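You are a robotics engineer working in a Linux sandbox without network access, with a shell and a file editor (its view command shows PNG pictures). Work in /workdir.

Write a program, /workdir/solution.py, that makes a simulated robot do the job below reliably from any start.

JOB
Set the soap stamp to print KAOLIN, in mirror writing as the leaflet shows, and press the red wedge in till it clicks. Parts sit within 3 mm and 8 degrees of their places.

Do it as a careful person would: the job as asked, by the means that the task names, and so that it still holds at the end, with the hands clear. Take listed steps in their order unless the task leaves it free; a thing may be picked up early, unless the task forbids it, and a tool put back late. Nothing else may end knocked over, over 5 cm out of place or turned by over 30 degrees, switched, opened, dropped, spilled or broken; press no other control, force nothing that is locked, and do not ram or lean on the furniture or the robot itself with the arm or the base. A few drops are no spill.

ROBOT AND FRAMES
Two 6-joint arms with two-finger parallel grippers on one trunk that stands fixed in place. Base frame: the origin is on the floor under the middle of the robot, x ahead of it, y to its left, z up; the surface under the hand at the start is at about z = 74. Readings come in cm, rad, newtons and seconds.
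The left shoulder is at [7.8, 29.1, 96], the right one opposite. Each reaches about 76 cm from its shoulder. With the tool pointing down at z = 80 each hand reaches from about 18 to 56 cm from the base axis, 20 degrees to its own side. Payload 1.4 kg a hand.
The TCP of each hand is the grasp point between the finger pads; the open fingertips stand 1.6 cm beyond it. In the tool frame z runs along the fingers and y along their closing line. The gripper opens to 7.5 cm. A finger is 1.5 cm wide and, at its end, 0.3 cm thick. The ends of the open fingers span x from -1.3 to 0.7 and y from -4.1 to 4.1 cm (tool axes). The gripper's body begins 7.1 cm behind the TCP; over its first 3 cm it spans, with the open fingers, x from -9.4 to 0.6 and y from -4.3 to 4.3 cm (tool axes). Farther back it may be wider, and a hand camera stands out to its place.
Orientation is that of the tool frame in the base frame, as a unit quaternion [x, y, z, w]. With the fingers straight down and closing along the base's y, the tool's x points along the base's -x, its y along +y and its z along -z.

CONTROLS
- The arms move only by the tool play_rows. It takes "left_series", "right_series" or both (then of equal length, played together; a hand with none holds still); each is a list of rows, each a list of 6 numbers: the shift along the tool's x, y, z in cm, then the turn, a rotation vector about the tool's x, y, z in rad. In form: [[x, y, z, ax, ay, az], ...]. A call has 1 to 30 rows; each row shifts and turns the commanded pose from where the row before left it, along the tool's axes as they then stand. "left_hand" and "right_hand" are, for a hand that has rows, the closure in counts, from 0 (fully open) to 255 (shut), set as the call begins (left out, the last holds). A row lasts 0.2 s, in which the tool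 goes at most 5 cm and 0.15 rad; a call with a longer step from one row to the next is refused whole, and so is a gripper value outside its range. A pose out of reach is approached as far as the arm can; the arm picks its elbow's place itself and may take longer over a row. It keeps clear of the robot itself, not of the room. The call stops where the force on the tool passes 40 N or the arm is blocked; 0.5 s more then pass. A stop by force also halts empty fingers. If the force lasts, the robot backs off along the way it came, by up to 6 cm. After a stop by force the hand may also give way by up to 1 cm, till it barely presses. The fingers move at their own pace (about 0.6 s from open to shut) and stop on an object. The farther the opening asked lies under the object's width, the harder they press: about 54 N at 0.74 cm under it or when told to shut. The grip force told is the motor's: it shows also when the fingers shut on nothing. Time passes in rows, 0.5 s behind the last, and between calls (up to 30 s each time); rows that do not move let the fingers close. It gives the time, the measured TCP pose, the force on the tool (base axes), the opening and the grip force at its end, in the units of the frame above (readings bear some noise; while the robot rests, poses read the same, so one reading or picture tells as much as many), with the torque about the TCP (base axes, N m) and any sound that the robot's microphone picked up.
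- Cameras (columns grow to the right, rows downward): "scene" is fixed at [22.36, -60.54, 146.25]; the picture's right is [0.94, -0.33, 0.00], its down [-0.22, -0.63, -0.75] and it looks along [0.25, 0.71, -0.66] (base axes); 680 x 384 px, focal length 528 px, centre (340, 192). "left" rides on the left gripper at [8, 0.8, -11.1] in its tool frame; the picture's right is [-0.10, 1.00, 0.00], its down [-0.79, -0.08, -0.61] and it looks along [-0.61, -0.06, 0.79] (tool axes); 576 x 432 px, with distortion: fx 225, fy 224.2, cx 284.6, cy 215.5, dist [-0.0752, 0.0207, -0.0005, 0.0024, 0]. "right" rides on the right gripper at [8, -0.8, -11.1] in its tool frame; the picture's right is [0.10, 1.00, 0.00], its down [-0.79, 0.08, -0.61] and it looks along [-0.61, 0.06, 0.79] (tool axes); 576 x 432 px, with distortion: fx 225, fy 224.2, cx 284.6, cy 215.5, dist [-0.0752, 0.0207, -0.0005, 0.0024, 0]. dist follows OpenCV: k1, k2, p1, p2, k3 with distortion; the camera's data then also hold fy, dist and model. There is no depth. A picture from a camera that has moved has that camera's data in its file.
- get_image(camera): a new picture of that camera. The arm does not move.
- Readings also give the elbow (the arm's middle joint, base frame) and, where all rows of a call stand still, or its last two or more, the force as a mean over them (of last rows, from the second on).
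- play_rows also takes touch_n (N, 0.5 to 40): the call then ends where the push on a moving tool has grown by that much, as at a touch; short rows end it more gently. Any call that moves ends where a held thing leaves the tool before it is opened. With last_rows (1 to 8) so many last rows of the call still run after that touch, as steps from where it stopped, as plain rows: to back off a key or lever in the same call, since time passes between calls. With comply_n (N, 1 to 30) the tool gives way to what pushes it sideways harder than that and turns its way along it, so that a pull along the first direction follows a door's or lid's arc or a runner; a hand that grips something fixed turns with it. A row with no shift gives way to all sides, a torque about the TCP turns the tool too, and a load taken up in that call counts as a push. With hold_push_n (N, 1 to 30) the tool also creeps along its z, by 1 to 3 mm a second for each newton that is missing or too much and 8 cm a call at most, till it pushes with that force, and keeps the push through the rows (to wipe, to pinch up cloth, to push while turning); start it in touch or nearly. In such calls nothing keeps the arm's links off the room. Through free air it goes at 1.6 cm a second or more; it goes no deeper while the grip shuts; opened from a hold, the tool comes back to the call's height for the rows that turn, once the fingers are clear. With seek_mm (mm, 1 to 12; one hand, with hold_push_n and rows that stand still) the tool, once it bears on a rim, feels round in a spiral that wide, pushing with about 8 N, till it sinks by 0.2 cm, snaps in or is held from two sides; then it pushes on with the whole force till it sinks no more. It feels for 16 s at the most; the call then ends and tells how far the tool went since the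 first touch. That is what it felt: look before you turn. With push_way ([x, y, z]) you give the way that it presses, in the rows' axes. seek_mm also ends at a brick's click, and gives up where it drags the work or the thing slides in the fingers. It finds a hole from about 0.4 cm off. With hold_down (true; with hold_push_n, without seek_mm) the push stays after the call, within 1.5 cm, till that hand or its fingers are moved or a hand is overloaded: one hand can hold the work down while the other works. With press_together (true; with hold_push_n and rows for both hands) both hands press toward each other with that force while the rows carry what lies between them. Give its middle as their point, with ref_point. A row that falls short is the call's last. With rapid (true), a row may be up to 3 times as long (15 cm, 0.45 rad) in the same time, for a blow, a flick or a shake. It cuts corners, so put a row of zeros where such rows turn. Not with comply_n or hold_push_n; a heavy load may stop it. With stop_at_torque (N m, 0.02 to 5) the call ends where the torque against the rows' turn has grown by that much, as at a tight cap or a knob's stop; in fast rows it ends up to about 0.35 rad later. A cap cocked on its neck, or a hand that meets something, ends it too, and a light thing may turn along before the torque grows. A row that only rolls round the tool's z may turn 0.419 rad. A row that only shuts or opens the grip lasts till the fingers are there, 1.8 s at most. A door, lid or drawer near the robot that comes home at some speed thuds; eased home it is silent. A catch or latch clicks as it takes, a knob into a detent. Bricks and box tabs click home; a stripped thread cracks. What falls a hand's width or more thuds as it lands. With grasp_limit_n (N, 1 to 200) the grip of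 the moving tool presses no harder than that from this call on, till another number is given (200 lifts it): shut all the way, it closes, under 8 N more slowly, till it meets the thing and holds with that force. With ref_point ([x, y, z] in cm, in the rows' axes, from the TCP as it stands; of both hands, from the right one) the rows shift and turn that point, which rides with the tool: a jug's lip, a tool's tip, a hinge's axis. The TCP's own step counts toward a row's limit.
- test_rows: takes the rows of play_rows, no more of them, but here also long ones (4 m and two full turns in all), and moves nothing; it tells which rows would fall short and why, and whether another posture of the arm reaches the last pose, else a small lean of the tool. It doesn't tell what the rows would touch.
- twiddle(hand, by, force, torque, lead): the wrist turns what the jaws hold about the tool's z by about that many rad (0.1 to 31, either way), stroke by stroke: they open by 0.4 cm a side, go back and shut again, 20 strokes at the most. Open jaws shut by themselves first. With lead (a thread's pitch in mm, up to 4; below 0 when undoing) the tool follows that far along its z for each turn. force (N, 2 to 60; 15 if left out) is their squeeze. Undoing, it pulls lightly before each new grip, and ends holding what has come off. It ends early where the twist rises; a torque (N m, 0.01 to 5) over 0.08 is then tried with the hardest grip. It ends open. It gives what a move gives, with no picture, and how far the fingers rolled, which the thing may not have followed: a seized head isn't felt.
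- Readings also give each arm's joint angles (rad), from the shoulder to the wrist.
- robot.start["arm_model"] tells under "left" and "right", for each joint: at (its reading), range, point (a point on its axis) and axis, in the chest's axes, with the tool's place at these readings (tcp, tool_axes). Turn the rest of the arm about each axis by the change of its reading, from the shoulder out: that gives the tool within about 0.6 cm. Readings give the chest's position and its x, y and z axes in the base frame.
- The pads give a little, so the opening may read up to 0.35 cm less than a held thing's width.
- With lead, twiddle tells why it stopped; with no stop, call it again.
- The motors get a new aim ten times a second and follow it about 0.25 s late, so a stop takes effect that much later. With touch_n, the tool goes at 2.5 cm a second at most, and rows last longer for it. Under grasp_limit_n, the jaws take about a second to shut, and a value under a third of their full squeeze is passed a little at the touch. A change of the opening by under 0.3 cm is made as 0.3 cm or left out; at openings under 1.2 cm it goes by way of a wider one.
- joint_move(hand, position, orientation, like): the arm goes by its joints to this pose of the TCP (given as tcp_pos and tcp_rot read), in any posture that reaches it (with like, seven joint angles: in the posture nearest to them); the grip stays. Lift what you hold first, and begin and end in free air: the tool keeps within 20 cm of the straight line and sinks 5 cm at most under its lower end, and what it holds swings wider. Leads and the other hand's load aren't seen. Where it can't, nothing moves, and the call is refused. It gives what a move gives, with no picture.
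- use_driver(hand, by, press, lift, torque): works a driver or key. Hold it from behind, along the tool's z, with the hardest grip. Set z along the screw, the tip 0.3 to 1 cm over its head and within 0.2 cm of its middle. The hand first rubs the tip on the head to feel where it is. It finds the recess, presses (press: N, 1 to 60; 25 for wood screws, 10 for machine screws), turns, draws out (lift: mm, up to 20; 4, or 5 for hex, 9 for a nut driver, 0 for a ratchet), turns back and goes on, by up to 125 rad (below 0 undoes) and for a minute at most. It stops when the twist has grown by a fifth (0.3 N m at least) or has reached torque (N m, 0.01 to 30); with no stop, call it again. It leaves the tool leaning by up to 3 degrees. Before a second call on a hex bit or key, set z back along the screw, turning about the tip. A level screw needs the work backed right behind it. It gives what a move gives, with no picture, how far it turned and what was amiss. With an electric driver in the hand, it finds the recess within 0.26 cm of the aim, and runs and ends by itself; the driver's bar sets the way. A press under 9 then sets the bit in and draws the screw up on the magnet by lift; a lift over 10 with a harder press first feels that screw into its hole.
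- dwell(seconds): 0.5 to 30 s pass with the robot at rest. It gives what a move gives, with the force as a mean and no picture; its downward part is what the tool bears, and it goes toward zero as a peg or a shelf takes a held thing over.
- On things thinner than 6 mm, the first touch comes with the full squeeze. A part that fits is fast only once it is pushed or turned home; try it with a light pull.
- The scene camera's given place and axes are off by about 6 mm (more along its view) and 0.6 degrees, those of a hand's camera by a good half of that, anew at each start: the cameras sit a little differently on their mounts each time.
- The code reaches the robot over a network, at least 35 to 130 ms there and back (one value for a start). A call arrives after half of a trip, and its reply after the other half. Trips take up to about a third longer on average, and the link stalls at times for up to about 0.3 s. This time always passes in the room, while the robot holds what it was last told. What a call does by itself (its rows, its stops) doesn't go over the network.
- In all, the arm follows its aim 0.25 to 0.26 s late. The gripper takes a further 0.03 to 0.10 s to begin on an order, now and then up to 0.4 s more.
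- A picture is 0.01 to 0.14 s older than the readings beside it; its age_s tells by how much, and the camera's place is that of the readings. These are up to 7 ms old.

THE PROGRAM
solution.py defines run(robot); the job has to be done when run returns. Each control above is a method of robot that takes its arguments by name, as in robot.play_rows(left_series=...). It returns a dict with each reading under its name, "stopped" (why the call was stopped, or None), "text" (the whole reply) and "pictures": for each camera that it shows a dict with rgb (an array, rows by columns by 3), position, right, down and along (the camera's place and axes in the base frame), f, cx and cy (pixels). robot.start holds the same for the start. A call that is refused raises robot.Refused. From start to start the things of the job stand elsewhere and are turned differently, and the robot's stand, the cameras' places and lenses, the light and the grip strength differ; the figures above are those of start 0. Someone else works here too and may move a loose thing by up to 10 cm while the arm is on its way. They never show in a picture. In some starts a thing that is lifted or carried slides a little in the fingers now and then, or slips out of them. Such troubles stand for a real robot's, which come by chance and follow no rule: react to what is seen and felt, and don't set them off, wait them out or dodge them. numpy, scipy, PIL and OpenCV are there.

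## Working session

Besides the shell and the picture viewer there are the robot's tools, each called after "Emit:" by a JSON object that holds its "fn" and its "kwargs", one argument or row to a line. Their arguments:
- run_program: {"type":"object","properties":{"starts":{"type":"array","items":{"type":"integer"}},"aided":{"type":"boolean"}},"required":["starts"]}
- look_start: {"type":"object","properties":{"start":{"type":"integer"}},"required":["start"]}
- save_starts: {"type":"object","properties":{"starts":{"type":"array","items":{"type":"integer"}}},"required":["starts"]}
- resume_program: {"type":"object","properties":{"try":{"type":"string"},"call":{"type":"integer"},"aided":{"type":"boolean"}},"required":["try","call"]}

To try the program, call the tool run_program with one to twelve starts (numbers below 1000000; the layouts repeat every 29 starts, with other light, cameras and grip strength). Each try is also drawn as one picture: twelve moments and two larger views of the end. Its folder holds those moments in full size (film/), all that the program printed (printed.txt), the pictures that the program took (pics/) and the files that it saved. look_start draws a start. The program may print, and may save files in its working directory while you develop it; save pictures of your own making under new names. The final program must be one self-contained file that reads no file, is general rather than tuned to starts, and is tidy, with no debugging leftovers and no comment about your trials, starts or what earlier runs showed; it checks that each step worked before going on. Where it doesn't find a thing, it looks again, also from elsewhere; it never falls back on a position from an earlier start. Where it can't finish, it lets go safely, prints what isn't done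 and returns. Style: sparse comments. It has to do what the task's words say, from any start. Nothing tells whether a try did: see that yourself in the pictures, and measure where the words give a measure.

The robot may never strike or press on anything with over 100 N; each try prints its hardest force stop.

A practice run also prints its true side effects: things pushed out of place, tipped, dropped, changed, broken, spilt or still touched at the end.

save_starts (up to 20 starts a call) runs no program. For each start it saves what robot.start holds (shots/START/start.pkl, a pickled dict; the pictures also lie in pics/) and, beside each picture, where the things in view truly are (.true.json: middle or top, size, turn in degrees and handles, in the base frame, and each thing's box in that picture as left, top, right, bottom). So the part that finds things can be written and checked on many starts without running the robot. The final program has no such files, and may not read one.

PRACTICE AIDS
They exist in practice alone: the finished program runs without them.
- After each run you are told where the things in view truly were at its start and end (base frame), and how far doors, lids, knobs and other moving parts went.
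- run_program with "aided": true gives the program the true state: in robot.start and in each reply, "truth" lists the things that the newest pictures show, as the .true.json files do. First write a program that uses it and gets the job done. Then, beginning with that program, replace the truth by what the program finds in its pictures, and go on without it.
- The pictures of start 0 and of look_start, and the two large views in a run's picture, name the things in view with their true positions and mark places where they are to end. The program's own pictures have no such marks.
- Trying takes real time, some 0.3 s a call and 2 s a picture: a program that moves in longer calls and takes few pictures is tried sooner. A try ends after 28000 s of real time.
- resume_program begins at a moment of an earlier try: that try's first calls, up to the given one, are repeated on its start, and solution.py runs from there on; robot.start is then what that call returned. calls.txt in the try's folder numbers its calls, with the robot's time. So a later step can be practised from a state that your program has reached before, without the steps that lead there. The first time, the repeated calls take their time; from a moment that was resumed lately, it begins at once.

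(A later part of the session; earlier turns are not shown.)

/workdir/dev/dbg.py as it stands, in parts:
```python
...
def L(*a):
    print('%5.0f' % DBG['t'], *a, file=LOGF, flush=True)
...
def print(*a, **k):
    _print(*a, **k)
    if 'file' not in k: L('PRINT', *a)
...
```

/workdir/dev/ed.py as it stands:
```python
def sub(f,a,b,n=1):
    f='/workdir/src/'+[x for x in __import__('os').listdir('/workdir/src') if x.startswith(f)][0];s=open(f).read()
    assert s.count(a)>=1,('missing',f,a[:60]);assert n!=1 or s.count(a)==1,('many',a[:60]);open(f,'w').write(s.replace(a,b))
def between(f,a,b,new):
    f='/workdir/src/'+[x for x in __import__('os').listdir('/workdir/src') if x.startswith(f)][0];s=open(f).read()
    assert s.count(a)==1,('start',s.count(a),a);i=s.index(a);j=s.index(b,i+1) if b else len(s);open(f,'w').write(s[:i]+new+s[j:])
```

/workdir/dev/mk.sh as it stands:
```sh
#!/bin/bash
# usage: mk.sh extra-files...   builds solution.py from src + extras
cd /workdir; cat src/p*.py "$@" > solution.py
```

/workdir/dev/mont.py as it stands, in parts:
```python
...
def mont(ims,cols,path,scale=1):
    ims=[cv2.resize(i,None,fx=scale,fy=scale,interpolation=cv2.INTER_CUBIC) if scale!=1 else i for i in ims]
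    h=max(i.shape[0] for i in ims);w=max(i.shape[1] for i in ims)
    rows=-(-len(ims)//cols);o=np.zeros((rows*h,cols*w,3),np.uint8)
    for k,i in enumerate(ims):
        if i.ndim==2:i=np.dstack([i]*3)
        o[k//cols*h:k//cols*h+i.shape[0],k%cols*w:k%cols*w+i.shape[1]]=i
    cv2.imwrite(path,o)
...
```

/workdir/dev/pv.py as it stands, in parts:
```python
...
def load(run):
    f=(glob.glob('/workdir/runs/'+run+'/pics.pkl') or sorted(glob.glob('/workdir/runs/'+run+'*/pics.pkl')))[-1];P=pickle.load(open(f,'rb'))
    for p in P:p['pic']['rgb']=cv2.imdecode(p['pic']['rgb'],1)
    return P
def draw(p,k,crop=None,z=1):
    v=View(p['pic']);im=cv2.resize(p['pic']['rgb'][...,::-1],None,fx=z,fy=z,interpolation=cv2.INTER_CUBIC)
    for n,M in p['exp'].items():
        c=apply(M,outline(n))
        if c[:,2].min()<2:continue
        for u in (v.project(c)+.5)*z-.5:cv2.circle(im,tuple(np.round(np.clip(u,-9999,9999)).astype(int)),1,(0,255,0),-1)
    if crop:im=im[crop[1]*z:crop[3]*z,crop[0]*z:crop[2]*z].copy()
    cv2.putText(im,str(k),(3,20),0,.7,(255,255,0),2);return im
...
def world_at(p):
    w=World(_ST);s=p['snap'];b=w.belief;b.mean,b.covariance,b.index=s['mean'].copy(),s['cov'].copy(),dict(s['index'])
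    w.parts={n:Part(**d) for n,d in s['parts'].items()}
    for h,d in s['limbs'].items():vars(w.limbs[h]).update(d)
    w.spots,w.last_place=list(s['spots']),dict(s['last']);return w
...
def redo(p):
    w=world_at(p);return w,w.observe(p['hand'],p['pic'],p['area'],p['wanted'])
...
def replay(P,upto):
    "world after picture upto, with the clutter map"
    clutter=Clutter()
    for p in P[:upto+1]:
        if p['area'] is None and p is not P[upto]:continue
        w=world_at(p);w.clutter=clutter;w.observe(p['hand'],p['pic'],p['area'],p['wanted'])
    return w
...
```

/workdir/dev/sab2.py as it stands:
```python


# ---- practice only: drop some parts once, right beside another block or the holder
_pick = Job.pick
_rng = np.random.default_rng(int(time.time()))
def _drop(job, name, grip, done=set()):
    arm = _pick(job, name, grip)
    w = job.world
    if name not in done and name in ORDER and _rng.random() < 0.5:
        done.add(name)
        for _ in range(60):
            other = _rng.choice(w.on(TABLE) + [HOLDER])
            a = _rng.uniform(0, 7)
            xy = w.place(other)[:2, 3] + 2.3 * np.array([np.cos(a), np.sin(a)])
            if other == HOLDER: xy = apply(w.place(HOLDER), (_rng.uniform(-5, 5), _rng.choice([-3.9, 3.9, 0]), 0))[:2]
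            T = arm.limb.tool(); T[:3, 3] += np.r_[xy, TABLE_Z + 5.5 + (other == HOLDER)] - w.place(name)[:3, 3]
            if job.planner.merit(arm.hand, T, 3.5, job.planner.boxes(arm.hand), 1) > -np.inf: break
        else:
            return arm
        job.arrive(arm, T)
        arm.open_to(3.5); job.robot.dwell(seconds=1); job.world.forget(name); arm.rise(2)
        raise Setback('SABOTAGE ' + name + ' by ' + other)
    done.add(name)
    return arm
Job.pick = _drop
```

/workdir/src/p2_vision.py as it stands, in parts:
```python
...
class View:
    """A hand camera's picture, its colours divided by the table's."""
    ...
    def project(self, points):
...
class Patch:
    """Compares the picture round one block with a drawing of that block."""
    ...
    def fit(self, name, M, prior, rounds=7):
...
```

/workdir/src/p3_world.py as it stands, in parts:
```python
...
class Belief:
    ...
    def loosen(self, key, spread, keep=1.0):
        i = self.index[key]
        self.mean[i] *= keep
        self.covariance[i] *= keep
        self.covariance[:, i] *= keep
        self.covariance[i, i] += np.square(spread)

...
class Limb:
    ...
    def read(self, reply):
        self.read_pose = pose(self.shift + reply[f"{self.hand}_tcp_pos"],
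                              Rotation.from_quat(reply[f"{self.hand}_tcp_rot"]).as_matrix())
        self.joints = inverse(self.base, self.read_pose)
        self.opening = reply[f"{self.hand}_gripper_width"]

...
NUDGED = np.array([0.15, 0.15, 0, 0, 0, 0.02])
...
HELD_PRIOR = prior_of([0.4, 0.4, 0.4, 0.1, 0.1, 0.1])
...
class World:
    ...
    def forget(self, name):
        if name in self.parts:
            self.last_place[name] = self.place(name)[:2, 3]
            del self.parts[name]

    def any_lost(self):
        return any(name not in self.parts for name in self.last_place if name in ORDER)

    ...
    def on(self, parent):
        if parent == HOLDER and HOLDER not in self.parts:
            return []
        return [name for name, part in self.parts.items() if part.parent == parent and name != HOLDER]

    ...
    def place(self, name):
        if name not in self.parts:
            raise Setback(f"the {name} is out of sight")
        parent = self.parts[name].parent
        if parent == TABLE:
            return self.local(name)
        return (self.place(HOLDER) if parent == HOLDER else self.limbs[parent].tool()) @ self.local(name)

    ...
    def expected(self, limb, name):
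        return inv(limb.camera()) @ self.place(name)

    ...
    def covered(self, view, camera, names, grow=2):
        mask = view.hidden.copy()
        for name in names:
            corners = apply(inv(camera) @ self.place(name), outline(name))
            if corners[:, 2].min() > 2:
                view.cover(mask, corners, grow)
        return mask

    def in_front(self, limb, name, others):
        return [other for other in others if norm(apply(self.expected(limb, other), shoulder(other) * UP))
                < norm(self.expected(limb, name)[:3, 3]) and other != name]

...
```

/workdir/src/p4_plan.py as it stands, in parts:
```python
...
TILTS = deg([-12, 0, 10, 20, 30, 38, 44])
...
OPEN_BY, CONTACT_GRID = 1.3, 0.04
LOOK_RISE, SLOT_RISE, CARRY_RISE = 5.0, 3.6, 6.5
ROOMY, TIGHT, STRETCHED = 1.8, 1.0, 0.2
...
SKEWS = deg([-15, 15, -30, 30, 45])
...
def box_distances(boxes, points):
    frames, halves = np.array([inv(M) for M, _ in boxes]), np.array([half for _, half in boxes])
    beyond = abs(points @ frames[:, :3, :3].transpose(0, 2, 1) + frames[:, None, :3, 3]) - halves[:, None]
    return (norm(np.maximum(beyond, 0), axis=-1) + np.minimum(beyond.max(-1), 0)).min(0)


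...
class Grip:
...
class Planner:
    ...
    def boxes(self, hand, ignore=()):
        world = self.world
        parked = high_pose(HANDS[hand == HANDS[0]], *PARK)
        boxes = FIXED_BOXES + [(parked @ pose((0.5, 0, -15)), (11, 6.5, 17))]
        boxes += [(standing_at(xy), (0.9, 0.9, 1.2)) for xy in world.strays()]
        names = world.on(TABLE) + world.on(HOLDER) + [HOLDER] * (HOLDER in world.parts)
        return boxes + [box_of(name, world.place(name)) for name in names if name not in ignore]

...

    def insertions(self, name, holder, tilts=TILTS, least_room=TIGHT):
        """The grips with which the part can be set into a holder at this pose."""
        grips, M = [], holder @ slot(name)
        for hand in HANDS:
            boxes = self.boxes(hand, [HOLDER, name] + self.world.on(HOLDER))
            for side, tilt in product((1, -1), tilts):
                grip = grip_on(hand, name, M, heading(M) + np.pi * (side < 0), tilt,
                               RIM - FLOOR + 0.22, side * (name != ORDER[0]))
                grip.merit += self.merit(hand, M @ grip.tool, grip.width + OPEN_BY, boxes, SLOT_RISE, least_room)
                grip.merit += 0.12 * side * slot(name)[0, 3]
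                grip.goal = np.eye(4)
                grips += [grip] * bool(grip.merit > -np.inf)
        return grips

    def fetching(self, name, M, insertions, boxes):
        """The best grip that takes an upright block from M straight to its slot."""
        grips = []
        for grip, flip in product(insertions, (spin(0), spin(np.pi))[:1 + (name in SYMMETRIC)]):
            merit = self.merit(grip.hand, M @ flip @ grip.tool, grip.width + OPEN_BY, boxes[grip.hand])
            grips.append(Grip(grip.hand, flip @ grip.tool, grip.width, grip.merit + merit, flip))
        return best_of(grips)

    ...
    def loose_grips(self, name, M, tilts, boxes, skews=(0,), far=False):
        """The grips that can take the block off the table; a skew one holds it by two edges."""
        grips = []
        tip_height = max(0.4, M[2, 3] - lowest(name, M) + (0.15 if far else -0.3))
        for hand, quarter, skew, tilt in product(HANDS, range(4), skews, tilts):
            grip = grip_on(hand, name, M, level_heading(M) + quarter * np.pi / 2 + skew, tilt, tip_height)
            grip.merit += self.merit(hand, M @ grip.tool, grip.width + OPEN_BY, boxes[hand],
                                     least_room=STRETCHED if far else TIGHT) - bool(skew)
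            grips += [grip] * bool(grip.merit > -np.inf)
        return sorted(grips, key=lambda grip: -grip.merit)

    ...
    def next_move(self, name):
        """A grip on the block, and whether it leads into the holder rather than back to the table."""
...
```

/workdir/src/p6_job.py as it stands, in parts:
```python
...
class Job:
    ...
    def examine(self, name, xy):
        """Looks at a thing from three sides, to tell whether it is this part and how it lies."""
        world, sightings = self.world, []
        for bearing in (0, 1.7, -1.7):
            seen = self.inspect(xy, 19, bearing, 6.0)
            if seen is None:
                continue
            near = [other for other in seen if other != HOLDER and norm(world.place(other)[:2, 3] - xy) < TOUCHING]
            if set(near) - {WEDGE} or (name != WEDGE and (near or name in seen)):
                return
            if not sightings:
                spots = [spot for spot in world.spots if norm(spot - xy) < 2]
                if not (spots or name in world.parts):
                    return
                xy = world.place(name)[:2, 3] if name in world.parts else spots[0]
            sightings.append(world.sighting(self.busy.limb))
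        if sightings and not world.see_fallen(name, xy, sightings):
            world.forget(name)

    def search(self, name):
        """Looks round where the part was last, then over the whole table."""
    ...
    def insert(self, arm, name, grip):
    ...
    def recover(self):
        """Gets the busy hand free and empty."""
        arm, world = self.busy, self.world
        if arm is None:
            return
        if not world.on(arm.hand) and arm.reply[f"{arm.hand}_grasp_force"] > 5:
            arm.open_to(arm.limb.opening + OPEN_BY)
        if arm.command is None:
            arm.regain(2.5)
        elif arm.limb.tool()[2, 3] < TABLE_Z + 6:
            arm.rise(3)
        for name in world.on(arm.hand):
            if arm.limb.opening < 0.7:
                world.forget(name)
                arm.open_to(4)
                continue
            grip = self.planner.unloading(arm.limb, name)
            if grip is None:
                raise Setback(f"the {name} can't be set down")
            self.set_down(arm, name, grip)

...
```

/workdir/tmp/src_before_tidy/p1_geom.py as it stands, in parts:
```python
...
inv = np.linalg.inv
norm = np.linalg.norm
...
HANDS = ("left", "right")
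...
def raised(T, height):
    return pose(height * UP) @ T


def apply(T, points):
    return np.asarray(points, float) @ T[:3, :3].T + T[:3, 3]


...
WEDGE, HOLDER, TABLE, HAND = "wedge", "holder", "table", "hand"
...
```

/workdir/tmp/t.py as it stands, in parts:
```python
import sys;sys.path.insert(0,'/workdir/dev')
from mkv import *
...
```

```bash
cd /workdir && cat > tmp/v.py <<'EOF'
import sys; sys.path.insert(0,'dev')
from pv import *
P=load('054_start125');Q=load('054_start118')
def crop(p,k,pt,r=45):
    v=View(p['pic']);u=v.project(apply(inv(p['camera']),pt)).astype(int);x,y=max(u[0]-r,0),max(u[1]-r,0)
    return cv2.resize(draw(p,k,(x,y,x+2*r,y+2*r),3),(240,240))
def withK(k):
    p=P[k];w=world_at(p);p['exp']['K']=inv(p['camera'])@w.place('K');return p
ims=[crop(P[k],k,(31.5,3,75)) for k in (87,88,89)]+[crop(withK(k),k,(31.5,3,75)) for k in (90,110)]
ks=[k for k,p in enumerate(Q) if p['area'] is not None and norm(p['area'][0]-(40.3,-7))<2][:5]
ims+=[crop(Q[k],k,(40,-7.4,75)) for k in ks]
mont(ims,5,'tmp/a.png',1)
for k in ks[:2]:
    w,seen=redo(Q[k]);print(k,seen,w.spots)
EOF
python3 tmp/v.py
```

```text
22 {'holder', 'E', 'K'} [array([ 46.25, -37.  ]), array([60.75, 53.  ]), array([77.5 ,  0.25]), array([80. ,  7.5]), array([78.5 ,  7.75]), array([80. , 21.5]), array([76.25,  7.5 ]), array([79.75, 18.25]), array([66.5, 30. ]), array([70.5, 31. ]), array([49.5 , 33.25]), array([55.  , 37.75]), array([48.  , 39.75]), array([55. , 42.5]), array([68. , 43.5]), array([56.5, 47. ]), array([62., 51.]), array([53.5, 51.5]), array([48.75, 53.  ]), array([ 76.5, -28. ]), array([ 77.25, -13.  ]), array([72., -9.]), array([72.5, -4. ]), array([72.75,  1.75]), array([77.25,  3.25]), array([80.  ,  3.25]), array([47. , 30.5]), array([ 68., -37.]), array([ 64.5 , -35.25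]), array([ 55.75, -34.5 ]), array([72.75, -1.  ]), array([40.45 , -7.256])]
23 {'holder'} [array([ 46.25, -37.  ]), array([60.75, 53.  ]), array([77.5 ,  0.25]), array([80. ,  7.5]), array([78.5 ,  7.75]), array([80. , 21.5]), array([76.25,  7.5 ]), array([79.75, 18.25]), array([66.5, 30. ]), array([70.5, 31. ]), array([49.5 , 33.25]), array([55.  , 37.75]), array([48.  , 39.75]), array([55. , 42.5]), array([68. , 43.5]), array([56.5, 47. ]), array([62., 51.]), array([53.5, 51.5]), array([48.75, 53.  ]), array([ 76.5, -28. ]), array([ 77.25, -13.  ]), array([72., -9.]), array([72.5, -4. ]), array([72.75,  1.75]), array([77.25,  3.25]), array([80.  ,  3.25]), array([47. , 30.5]), array([ 68., -37.]), array([ 64.5 , -35.25]), array([ 55.75, -34.5 ]), array([72.75, -1.  ])]
```

View /workdir/tmp/a.png

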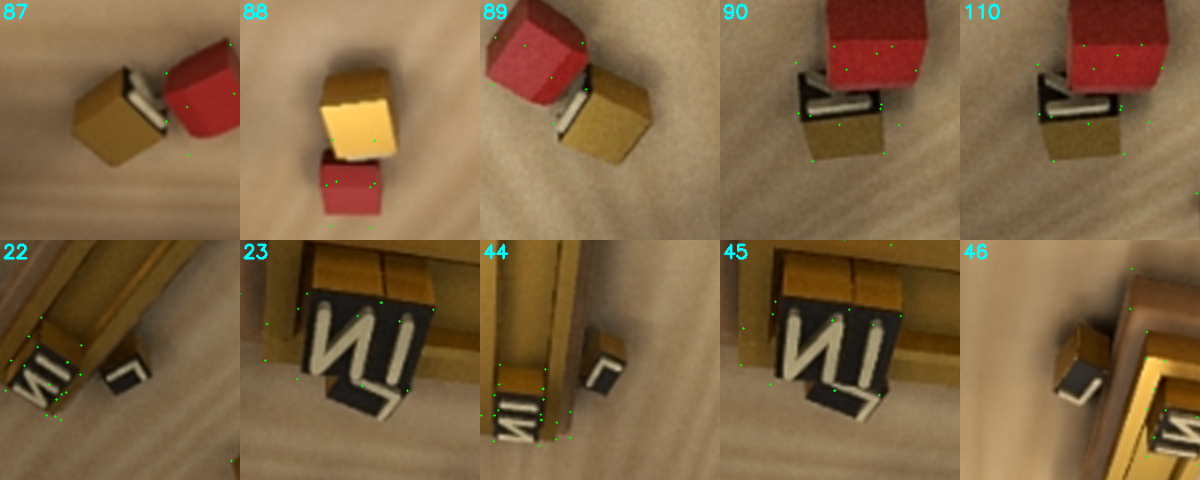

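```bash
cd /workdir && cat > tmp/e.py <<'EOF'
import sys; sys.path.insert(0,'/workdir/dev')
from ed import *
sub('p3','''    def any_lost(self):''','''    def drop(self, name):
        """The part has fallen, and may have bumped into those below."""
        self.forget(name)
        for other in self.on(TABLE):
            if norm(self.place(other)[:2, 3] - self.last_place[name]) < 10:
                self.belief.loosen(other, 4 * NUDGED + (0, 0, 0, 0, 0, 0.1))

    def any_lost(self):''')
sub('p6','''            if arm.limb.opening < 0.7:
                world.forget(name)
''','''            if arm.limb.opening < 0.7:
                world.drop(name)
''')
sub('p6','''                if not (spots or name in world.parts):
                    return
''','''                if not (spots or name in world.parts):
                    continue
''')
EOF
python3 tmp/e.py; sed -i 's/job.world.forget(name)/job.world.drop(name)/' dev/sab2.py
grep -v "approach\|line\|squeeze\|seated" runs/054_start125/log.txt | awk '/SABOTAGE N/,/SABOTAGE O/' | cut -c1-165 | grep -v " inspect" | grep "PRINT\|PLAN\|FALLEN\|track\|!" | head -40;  grep -v "approach\|line\|squeeze\|seated" runs/054_start120/log.txt | awk '/SABOTAGE I/,/SABOTAGE L/' | cut -c1-165 | grep "PRINT\|PLAN\|FALLEN\|track\|!" | head -12
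```

```text
   87 PRINT Setback: SABOTAGE N by wedge
   93 PLAN N call 41 stage [34.  9.] up 1.0>1.0 right tilt 10 merit 12.7 at [33.1   5.21] q [ 0.89  0.88  1.41  0.65 -0.03  0.07]
  109   track N False 
  109 PRINT Setback: the N isn't where it was
  116 PLAN N call 49 stage [34.  9.] up 1.0>1.0 left tilt 38 merit 11.8 at [37.18  9.34] q [-0.57  0.44  2.42 -0.45  0.08  0.08]
  132   track N True 
  138   track N True 
  165 PLAN N call 66 straight left tilt -0 merit 6.6 at [34.06  9.22] q [-0.75  0.64  1.88  0.56  0.01  0.98]
  178   track N True 
  213 PLAN I call 89 stage [52.  9.] up 1.0>1.0 left tilt 38 merit 12.0 at [61.29  9.11] q [-0.33  1.05  1.2   0.18  0.16  0.2 ]
  229   track I True 
  246 PRINT Setback: SABOTAGE I by L
  251 PLAN I call 106 stage [40. -6.] up 1.0>1.0 left tilt 30 merit 11.7 at [52.99  3.85] q [-0.57  0.99  1.24  0.44 -0.34 -0.68]
  260   track I False 
  260 PRINT Setback: the I isn't where it was
  268 PLAN I call 113 stage [40. -6.] up 1.0>1.0 right tilt 30 merit 11.7 at [53.02  3.85] q [0.64 1.17 0.89 0.57 0.2  0.47]
  284   track I False 
  284 PRINT Setback: the I isn't where it was
  310 PLAN I call 127 stage [40. -6.] up 1.0>1.0 left tilt 30 merit 12.4 at [53.08  3.7 ] q [-0.59  1.09  1.02  0.7  -0.46 -1.04]
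  328   track I False 
  328 PRINT Setback: the I isn't where it was
  336 PLAN I call 136 stage [40. -6.] up 1.0>1.0 right tilt 30 merit 13.1 at [53.12  3.59] q [ 0.59  1.13  0.98  0.47 -0.08 -0.03]
  353   track I True 
  358   track I True I:0.13!
  362   track I True I:0.15!
  367   track I False I:0.17! I:0.17!
  392 PLAN I call 157 straight left tilt 20 merit 6.5 at [39.85 -6.17] q [-0.82  0.9   1.36  0.47  0.11  0.29]
  411   track I True 
  439 PLAN L call 180 straight left tilt 20 merit 6.6 at [51.29  3.14] q [-0.54  1.02  1.14  0.56 -0.03 -0.1 ]
  452   track L True 
  482 PLAN O call 202 straight left tilt 10 merit 6.9 at [53.22 23.92] q [-0.15  0.98  1.22  0.74  0.11  0.64]
  495   track O True 
  498   track O True 
  502   track O True 
  522 PRINT Setback: SABOTAGE O by T
  133 PRINT Setback: SABOTAGE I by O
  139 PLAN I call 64 stage [40. -6.] up 1.0>1.0 left tilt 20 merit 13.2 at [41.5  -2.14] q [-0.69  0.99  1.19  0.93  0.41  1.55]
  159   track I False 
  159 PRINT Setback: the I isn't where it was
  168 PLAN I call 73 stage [43. -6.] up 1.0>1.0 left tilt 20 merit 12.8 at [40.86 -2.97] q [-0.78  1.01  1.14  0.99 -0.28 -1.66]
  183   track I True 
  187   track I True 
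  210 PLAN I call 91 straight left tilt 20 merit 5.8 at [42.87 -6.03] q [-0.74  1.06  1.05  0.81  0.37  0.99]
  224   track I True 
  256 PLAN L call 113 stage [43. -6.] up 1.0>1.0 right tilt 44 merit 11.5 at [62.29  1.02] q [0.56 1.29 0.77 0.36 0.31 0.38]
  272   track L True 
  276   track L True 
```

```bash
cd /workdir && cat > tmp/v.py <<'EOF'
import sys; sys.path.insert(0,'dev')
from pv import *
import re
ims=[]
def crop(p,k,pt,r=36):
    v=View(p['pic']);u=v.project(apply(inv(p['camera']),pt)).astype(int);x,y=max(u[0]-r,0),max(u[1]-r,0)
    return cv2.resize(draw(p,k,(x,y,x+2*r,y+2*r),3),(216,216))
for run in ('054_start125','054_start120'):
    P=load(run);L=open('runs/'+run+'/log.txt').read().split('\n')
    for i,l in enumerate(L):
        m=re.search(r'track (\w+) False',l)
        if m and "isn't where" in L[i+1] and m[1]!='K':
            k=int(L[i-1].split()[2]);n=m[1];w,seen=redo(P[k]);limb=w.limbs[P[k]['hand']]
            ims.append(crop(P[k],k,w.place(n)[:3,3]))
            view,camera=w.view,limb.camera();out=[]
            near=[o for o in w.on(TABLE) if o!=n]
            for names,grow in ((w.in_front(limb,n,w.on(TABLE)),2),(near,1),(near,2)):
                mask=w.covered(view,camera,names,grow)
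                patch = Patch(view, n, w.expected(limb, n), 12, mask, TABLE)
                out.append([round(patch.fit(n,inv(camera) @ raised(w.place(n), h), HELD_PRIOR, 10).cost,2) for h in (0,-.35,.35)])
            print(run,k,n,out)
mont(ims,5,'tmp/a.png',1)
EOF
python3 tmp/v.py
```

```text
054_start125 14 N [[1.18, 1.17, 1.18], [1.18, 1.17, 1.18], [1.18, 1.17, 1.18]]
054_start125 27 I [[1.0, 1.0, 1.0], [1.0, 1.0, 1.0], [1.0, 1.0, 1.0]]
054_start125 29 I [[1.0, 1.0, 1.0], [1.0, 1.0, 1.0], [1.0, 1.0, 1.0]]
054_start125 33 I [[1.0, 1.0, 1.0], [1.0, 1.0, 1.0], [1.0, 1.0, 1.0]]
054_start120 19 I [[1.0, 1.0, 1.0], [1.0, 1.0, 1.0], [1.0, 1.0, 1.0]]
```

View /workdir/tmp/a.png

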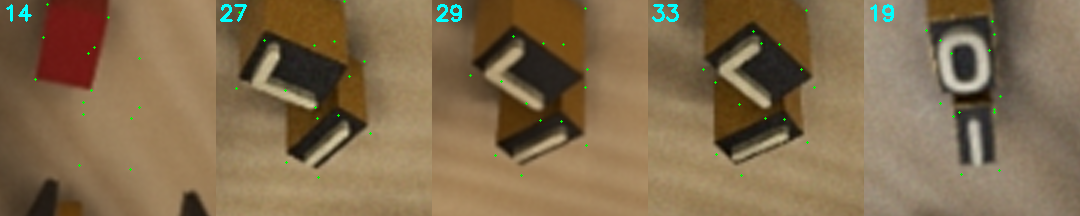

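```bash
cd /workdir && cat > tmp/e.py <<'EOF'
import sys; sys.path.insert(0,'/workdir/dev')
from ed import *
sub('p4','''    def insertions(self, name, holder''','''    def picking(self, grip, M, boxes, least_room=TIGHT):
        """The merit of taking a block from M; it is less where something hides the block from the camera."""
        T = M @ grip.tool
        merit = self.merit(grip.hand, T, grip.width + OPEN_BY, boxes[grip.hand], least_room=least_room)
        if merit == -np.inf:
            return merit
        eye = (raised(T, LOOK_RISE) @ self.world.limbs[grip.hand].mount - M)[:3, 3]
        sight = M[:3, 3] + np.outer(np.arange(1, 5, 0.5), eye / norm(eye))
        return merit - 2 * (box_distances(boxes[grip.hand], sight).min() < 0.1)

    def insertions(self, name, holder''')
sub('p4','''            merit = self.merit(grip.hand, M @ flip @ grip.tool, grip.width + OPEN_BY, boxes[grip.hand])
            grips.append(Grip(grip.hand, flip @ grip.tool, grip.width, grip.merit + merit, flip))
''','''            merit = grip.merit + self.picking(grip, M @ flip, boxes)
            grips.append(Grip(grip.hand, flip @ grip.tool, grip.width, merit, flip))
''')
sub('p4','''            grip.merit += self.merit(hand, M @ grip.tool, grip.width + OPEN_BY, boxes[hand],
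                                     least_room=STRETCHED if far else TIGHT) - bool(skew)
''','''            grip.merit += self.picking(grip, M, boxes, STRETCHED if far else TIGHT) - bool(skew)
''')
EOF
python3 tmp/e.py; cat > tmp/v.py <<'EOF'
import sys; sys.path.insert(0,'dev')
from pv import *
P=load('054_start125');w=replay(P,26);pl=Planner(w)
g,st=pl.next_move('I');T=w.place('I')@g.tool
print(g.hand,g.merit,st,T[:3,0],w.place('L')[:2,3]-w.place('I')[:2,3])
EOF
python3 tmp/v.py; dev/mk.sh dev/dbg.py
```

```text
left 11.512898725835278 False [-0.925 -0.164 -0.342] [-2.029 -0.908]
```

```bash
cd /workdir && sed -i 's/sight = M\[:3, 3\] + np.outer(np.arange(1, 5, 0.5), eye \/ norm(eye))/sight = (*M[:2, 3], TABLE_Z + 0.4) + np.outer(np.arange(1, 5, 0.5), eye \/ norm(eye))/' src/p4_plan.py && grep -n "sight = " src/p4_plan.py && python3 tmp/v.py; dev/mk.sh dev/dbg.py
```

```text
143:        sight = (*M[:2, 3], TABLE_Z + 0.4) + np.outer(np.arange(1, 5, 0.5), eye / norm(eye))
left 10.895497737626691 False [-0.936  0.081 -0.342] [-2.029 -0.908]
```

```bash
cd /workdir && cat >> tmp/v.py <<'EOF'
M=w.place('I');boxes={h:pl.boxes(h,['I']) for h in HANDS}
for g in pl.loose_grips('I',M,TILTS,boxes)[:10]+pl.loose_grips('I',M,TILTS,boxes,SKEWS)[:6]:
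    T=M@g.tool;eye=(raised(T,5)@w.limbs[g.hand].mount-M)[:3,3]
    print(g.hand,'%.1f w %.1f'%(g.merit,g.width),T[:3,0],eye,box_distances(boxes[g.hand],(*M[:2,3],74.4)+np.outer(np.arange(1,5,.5),eye/norm(eye))).min().round(2))
EOF
python3 tmp/v.py
```

```text
left 10.895497737626691 False [-0.936  0.081 -0.342] [-2.029 -0.908]
left 2.1 w 1.9 [-0.936  0.081 -0.342] [-11.784   1.76   14.023] 0.22
left 1.0 w 2.2 [0.749 0.629 0.208] [ 5.031  3.266 18.907] 1.31
left 0.9 w 2.1 [-0.853 -0.151 -0.5  ] [-13.06   -1.566  11.901] -0.3
left 0.7 w 2.1 [-0.925 -0.164 -0.342] [-11.838  -1.35   14.023] -0.1
left 0.7 w 2.2 [-0.785 -0.367 -0.5  ] [-12.21   -4.893  11.901] -0.32
right 0.5 w 2.2 [-0.785 -0.367 -0.5  ] [-11.552  -6.259  11.869] -0.33
```

```bash
cd /workdir && sed -i 's/return merit - 2 \* (box_distances(boxes\[grip.hand\], sight).min() < 0.1)/return merit - 3 * np.clip(0.7 - box_distances(boxes[grip.hand], sight).min(), 0, 0.7)/' src/p4_plan.py && python3 tmp/v.py | head -3; dev/mk.sh dev/dbg.py; awk 'length > 120 {print FILENAME":"FNR": "length}' src/*.py
```

```text
left 9.607509800243868 False [-0.853 -0.151 -0.5  ] [-2.029 -0.908]
left 1.0 w 2.2 [0.749 0.629 0.208] [ 5.031  3.266 18.907] 1.31
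left 0.8 w 2.1 [-0.853 -0.151 -0.5  ] [-13.06   -1.566  11.901] -0.3
```

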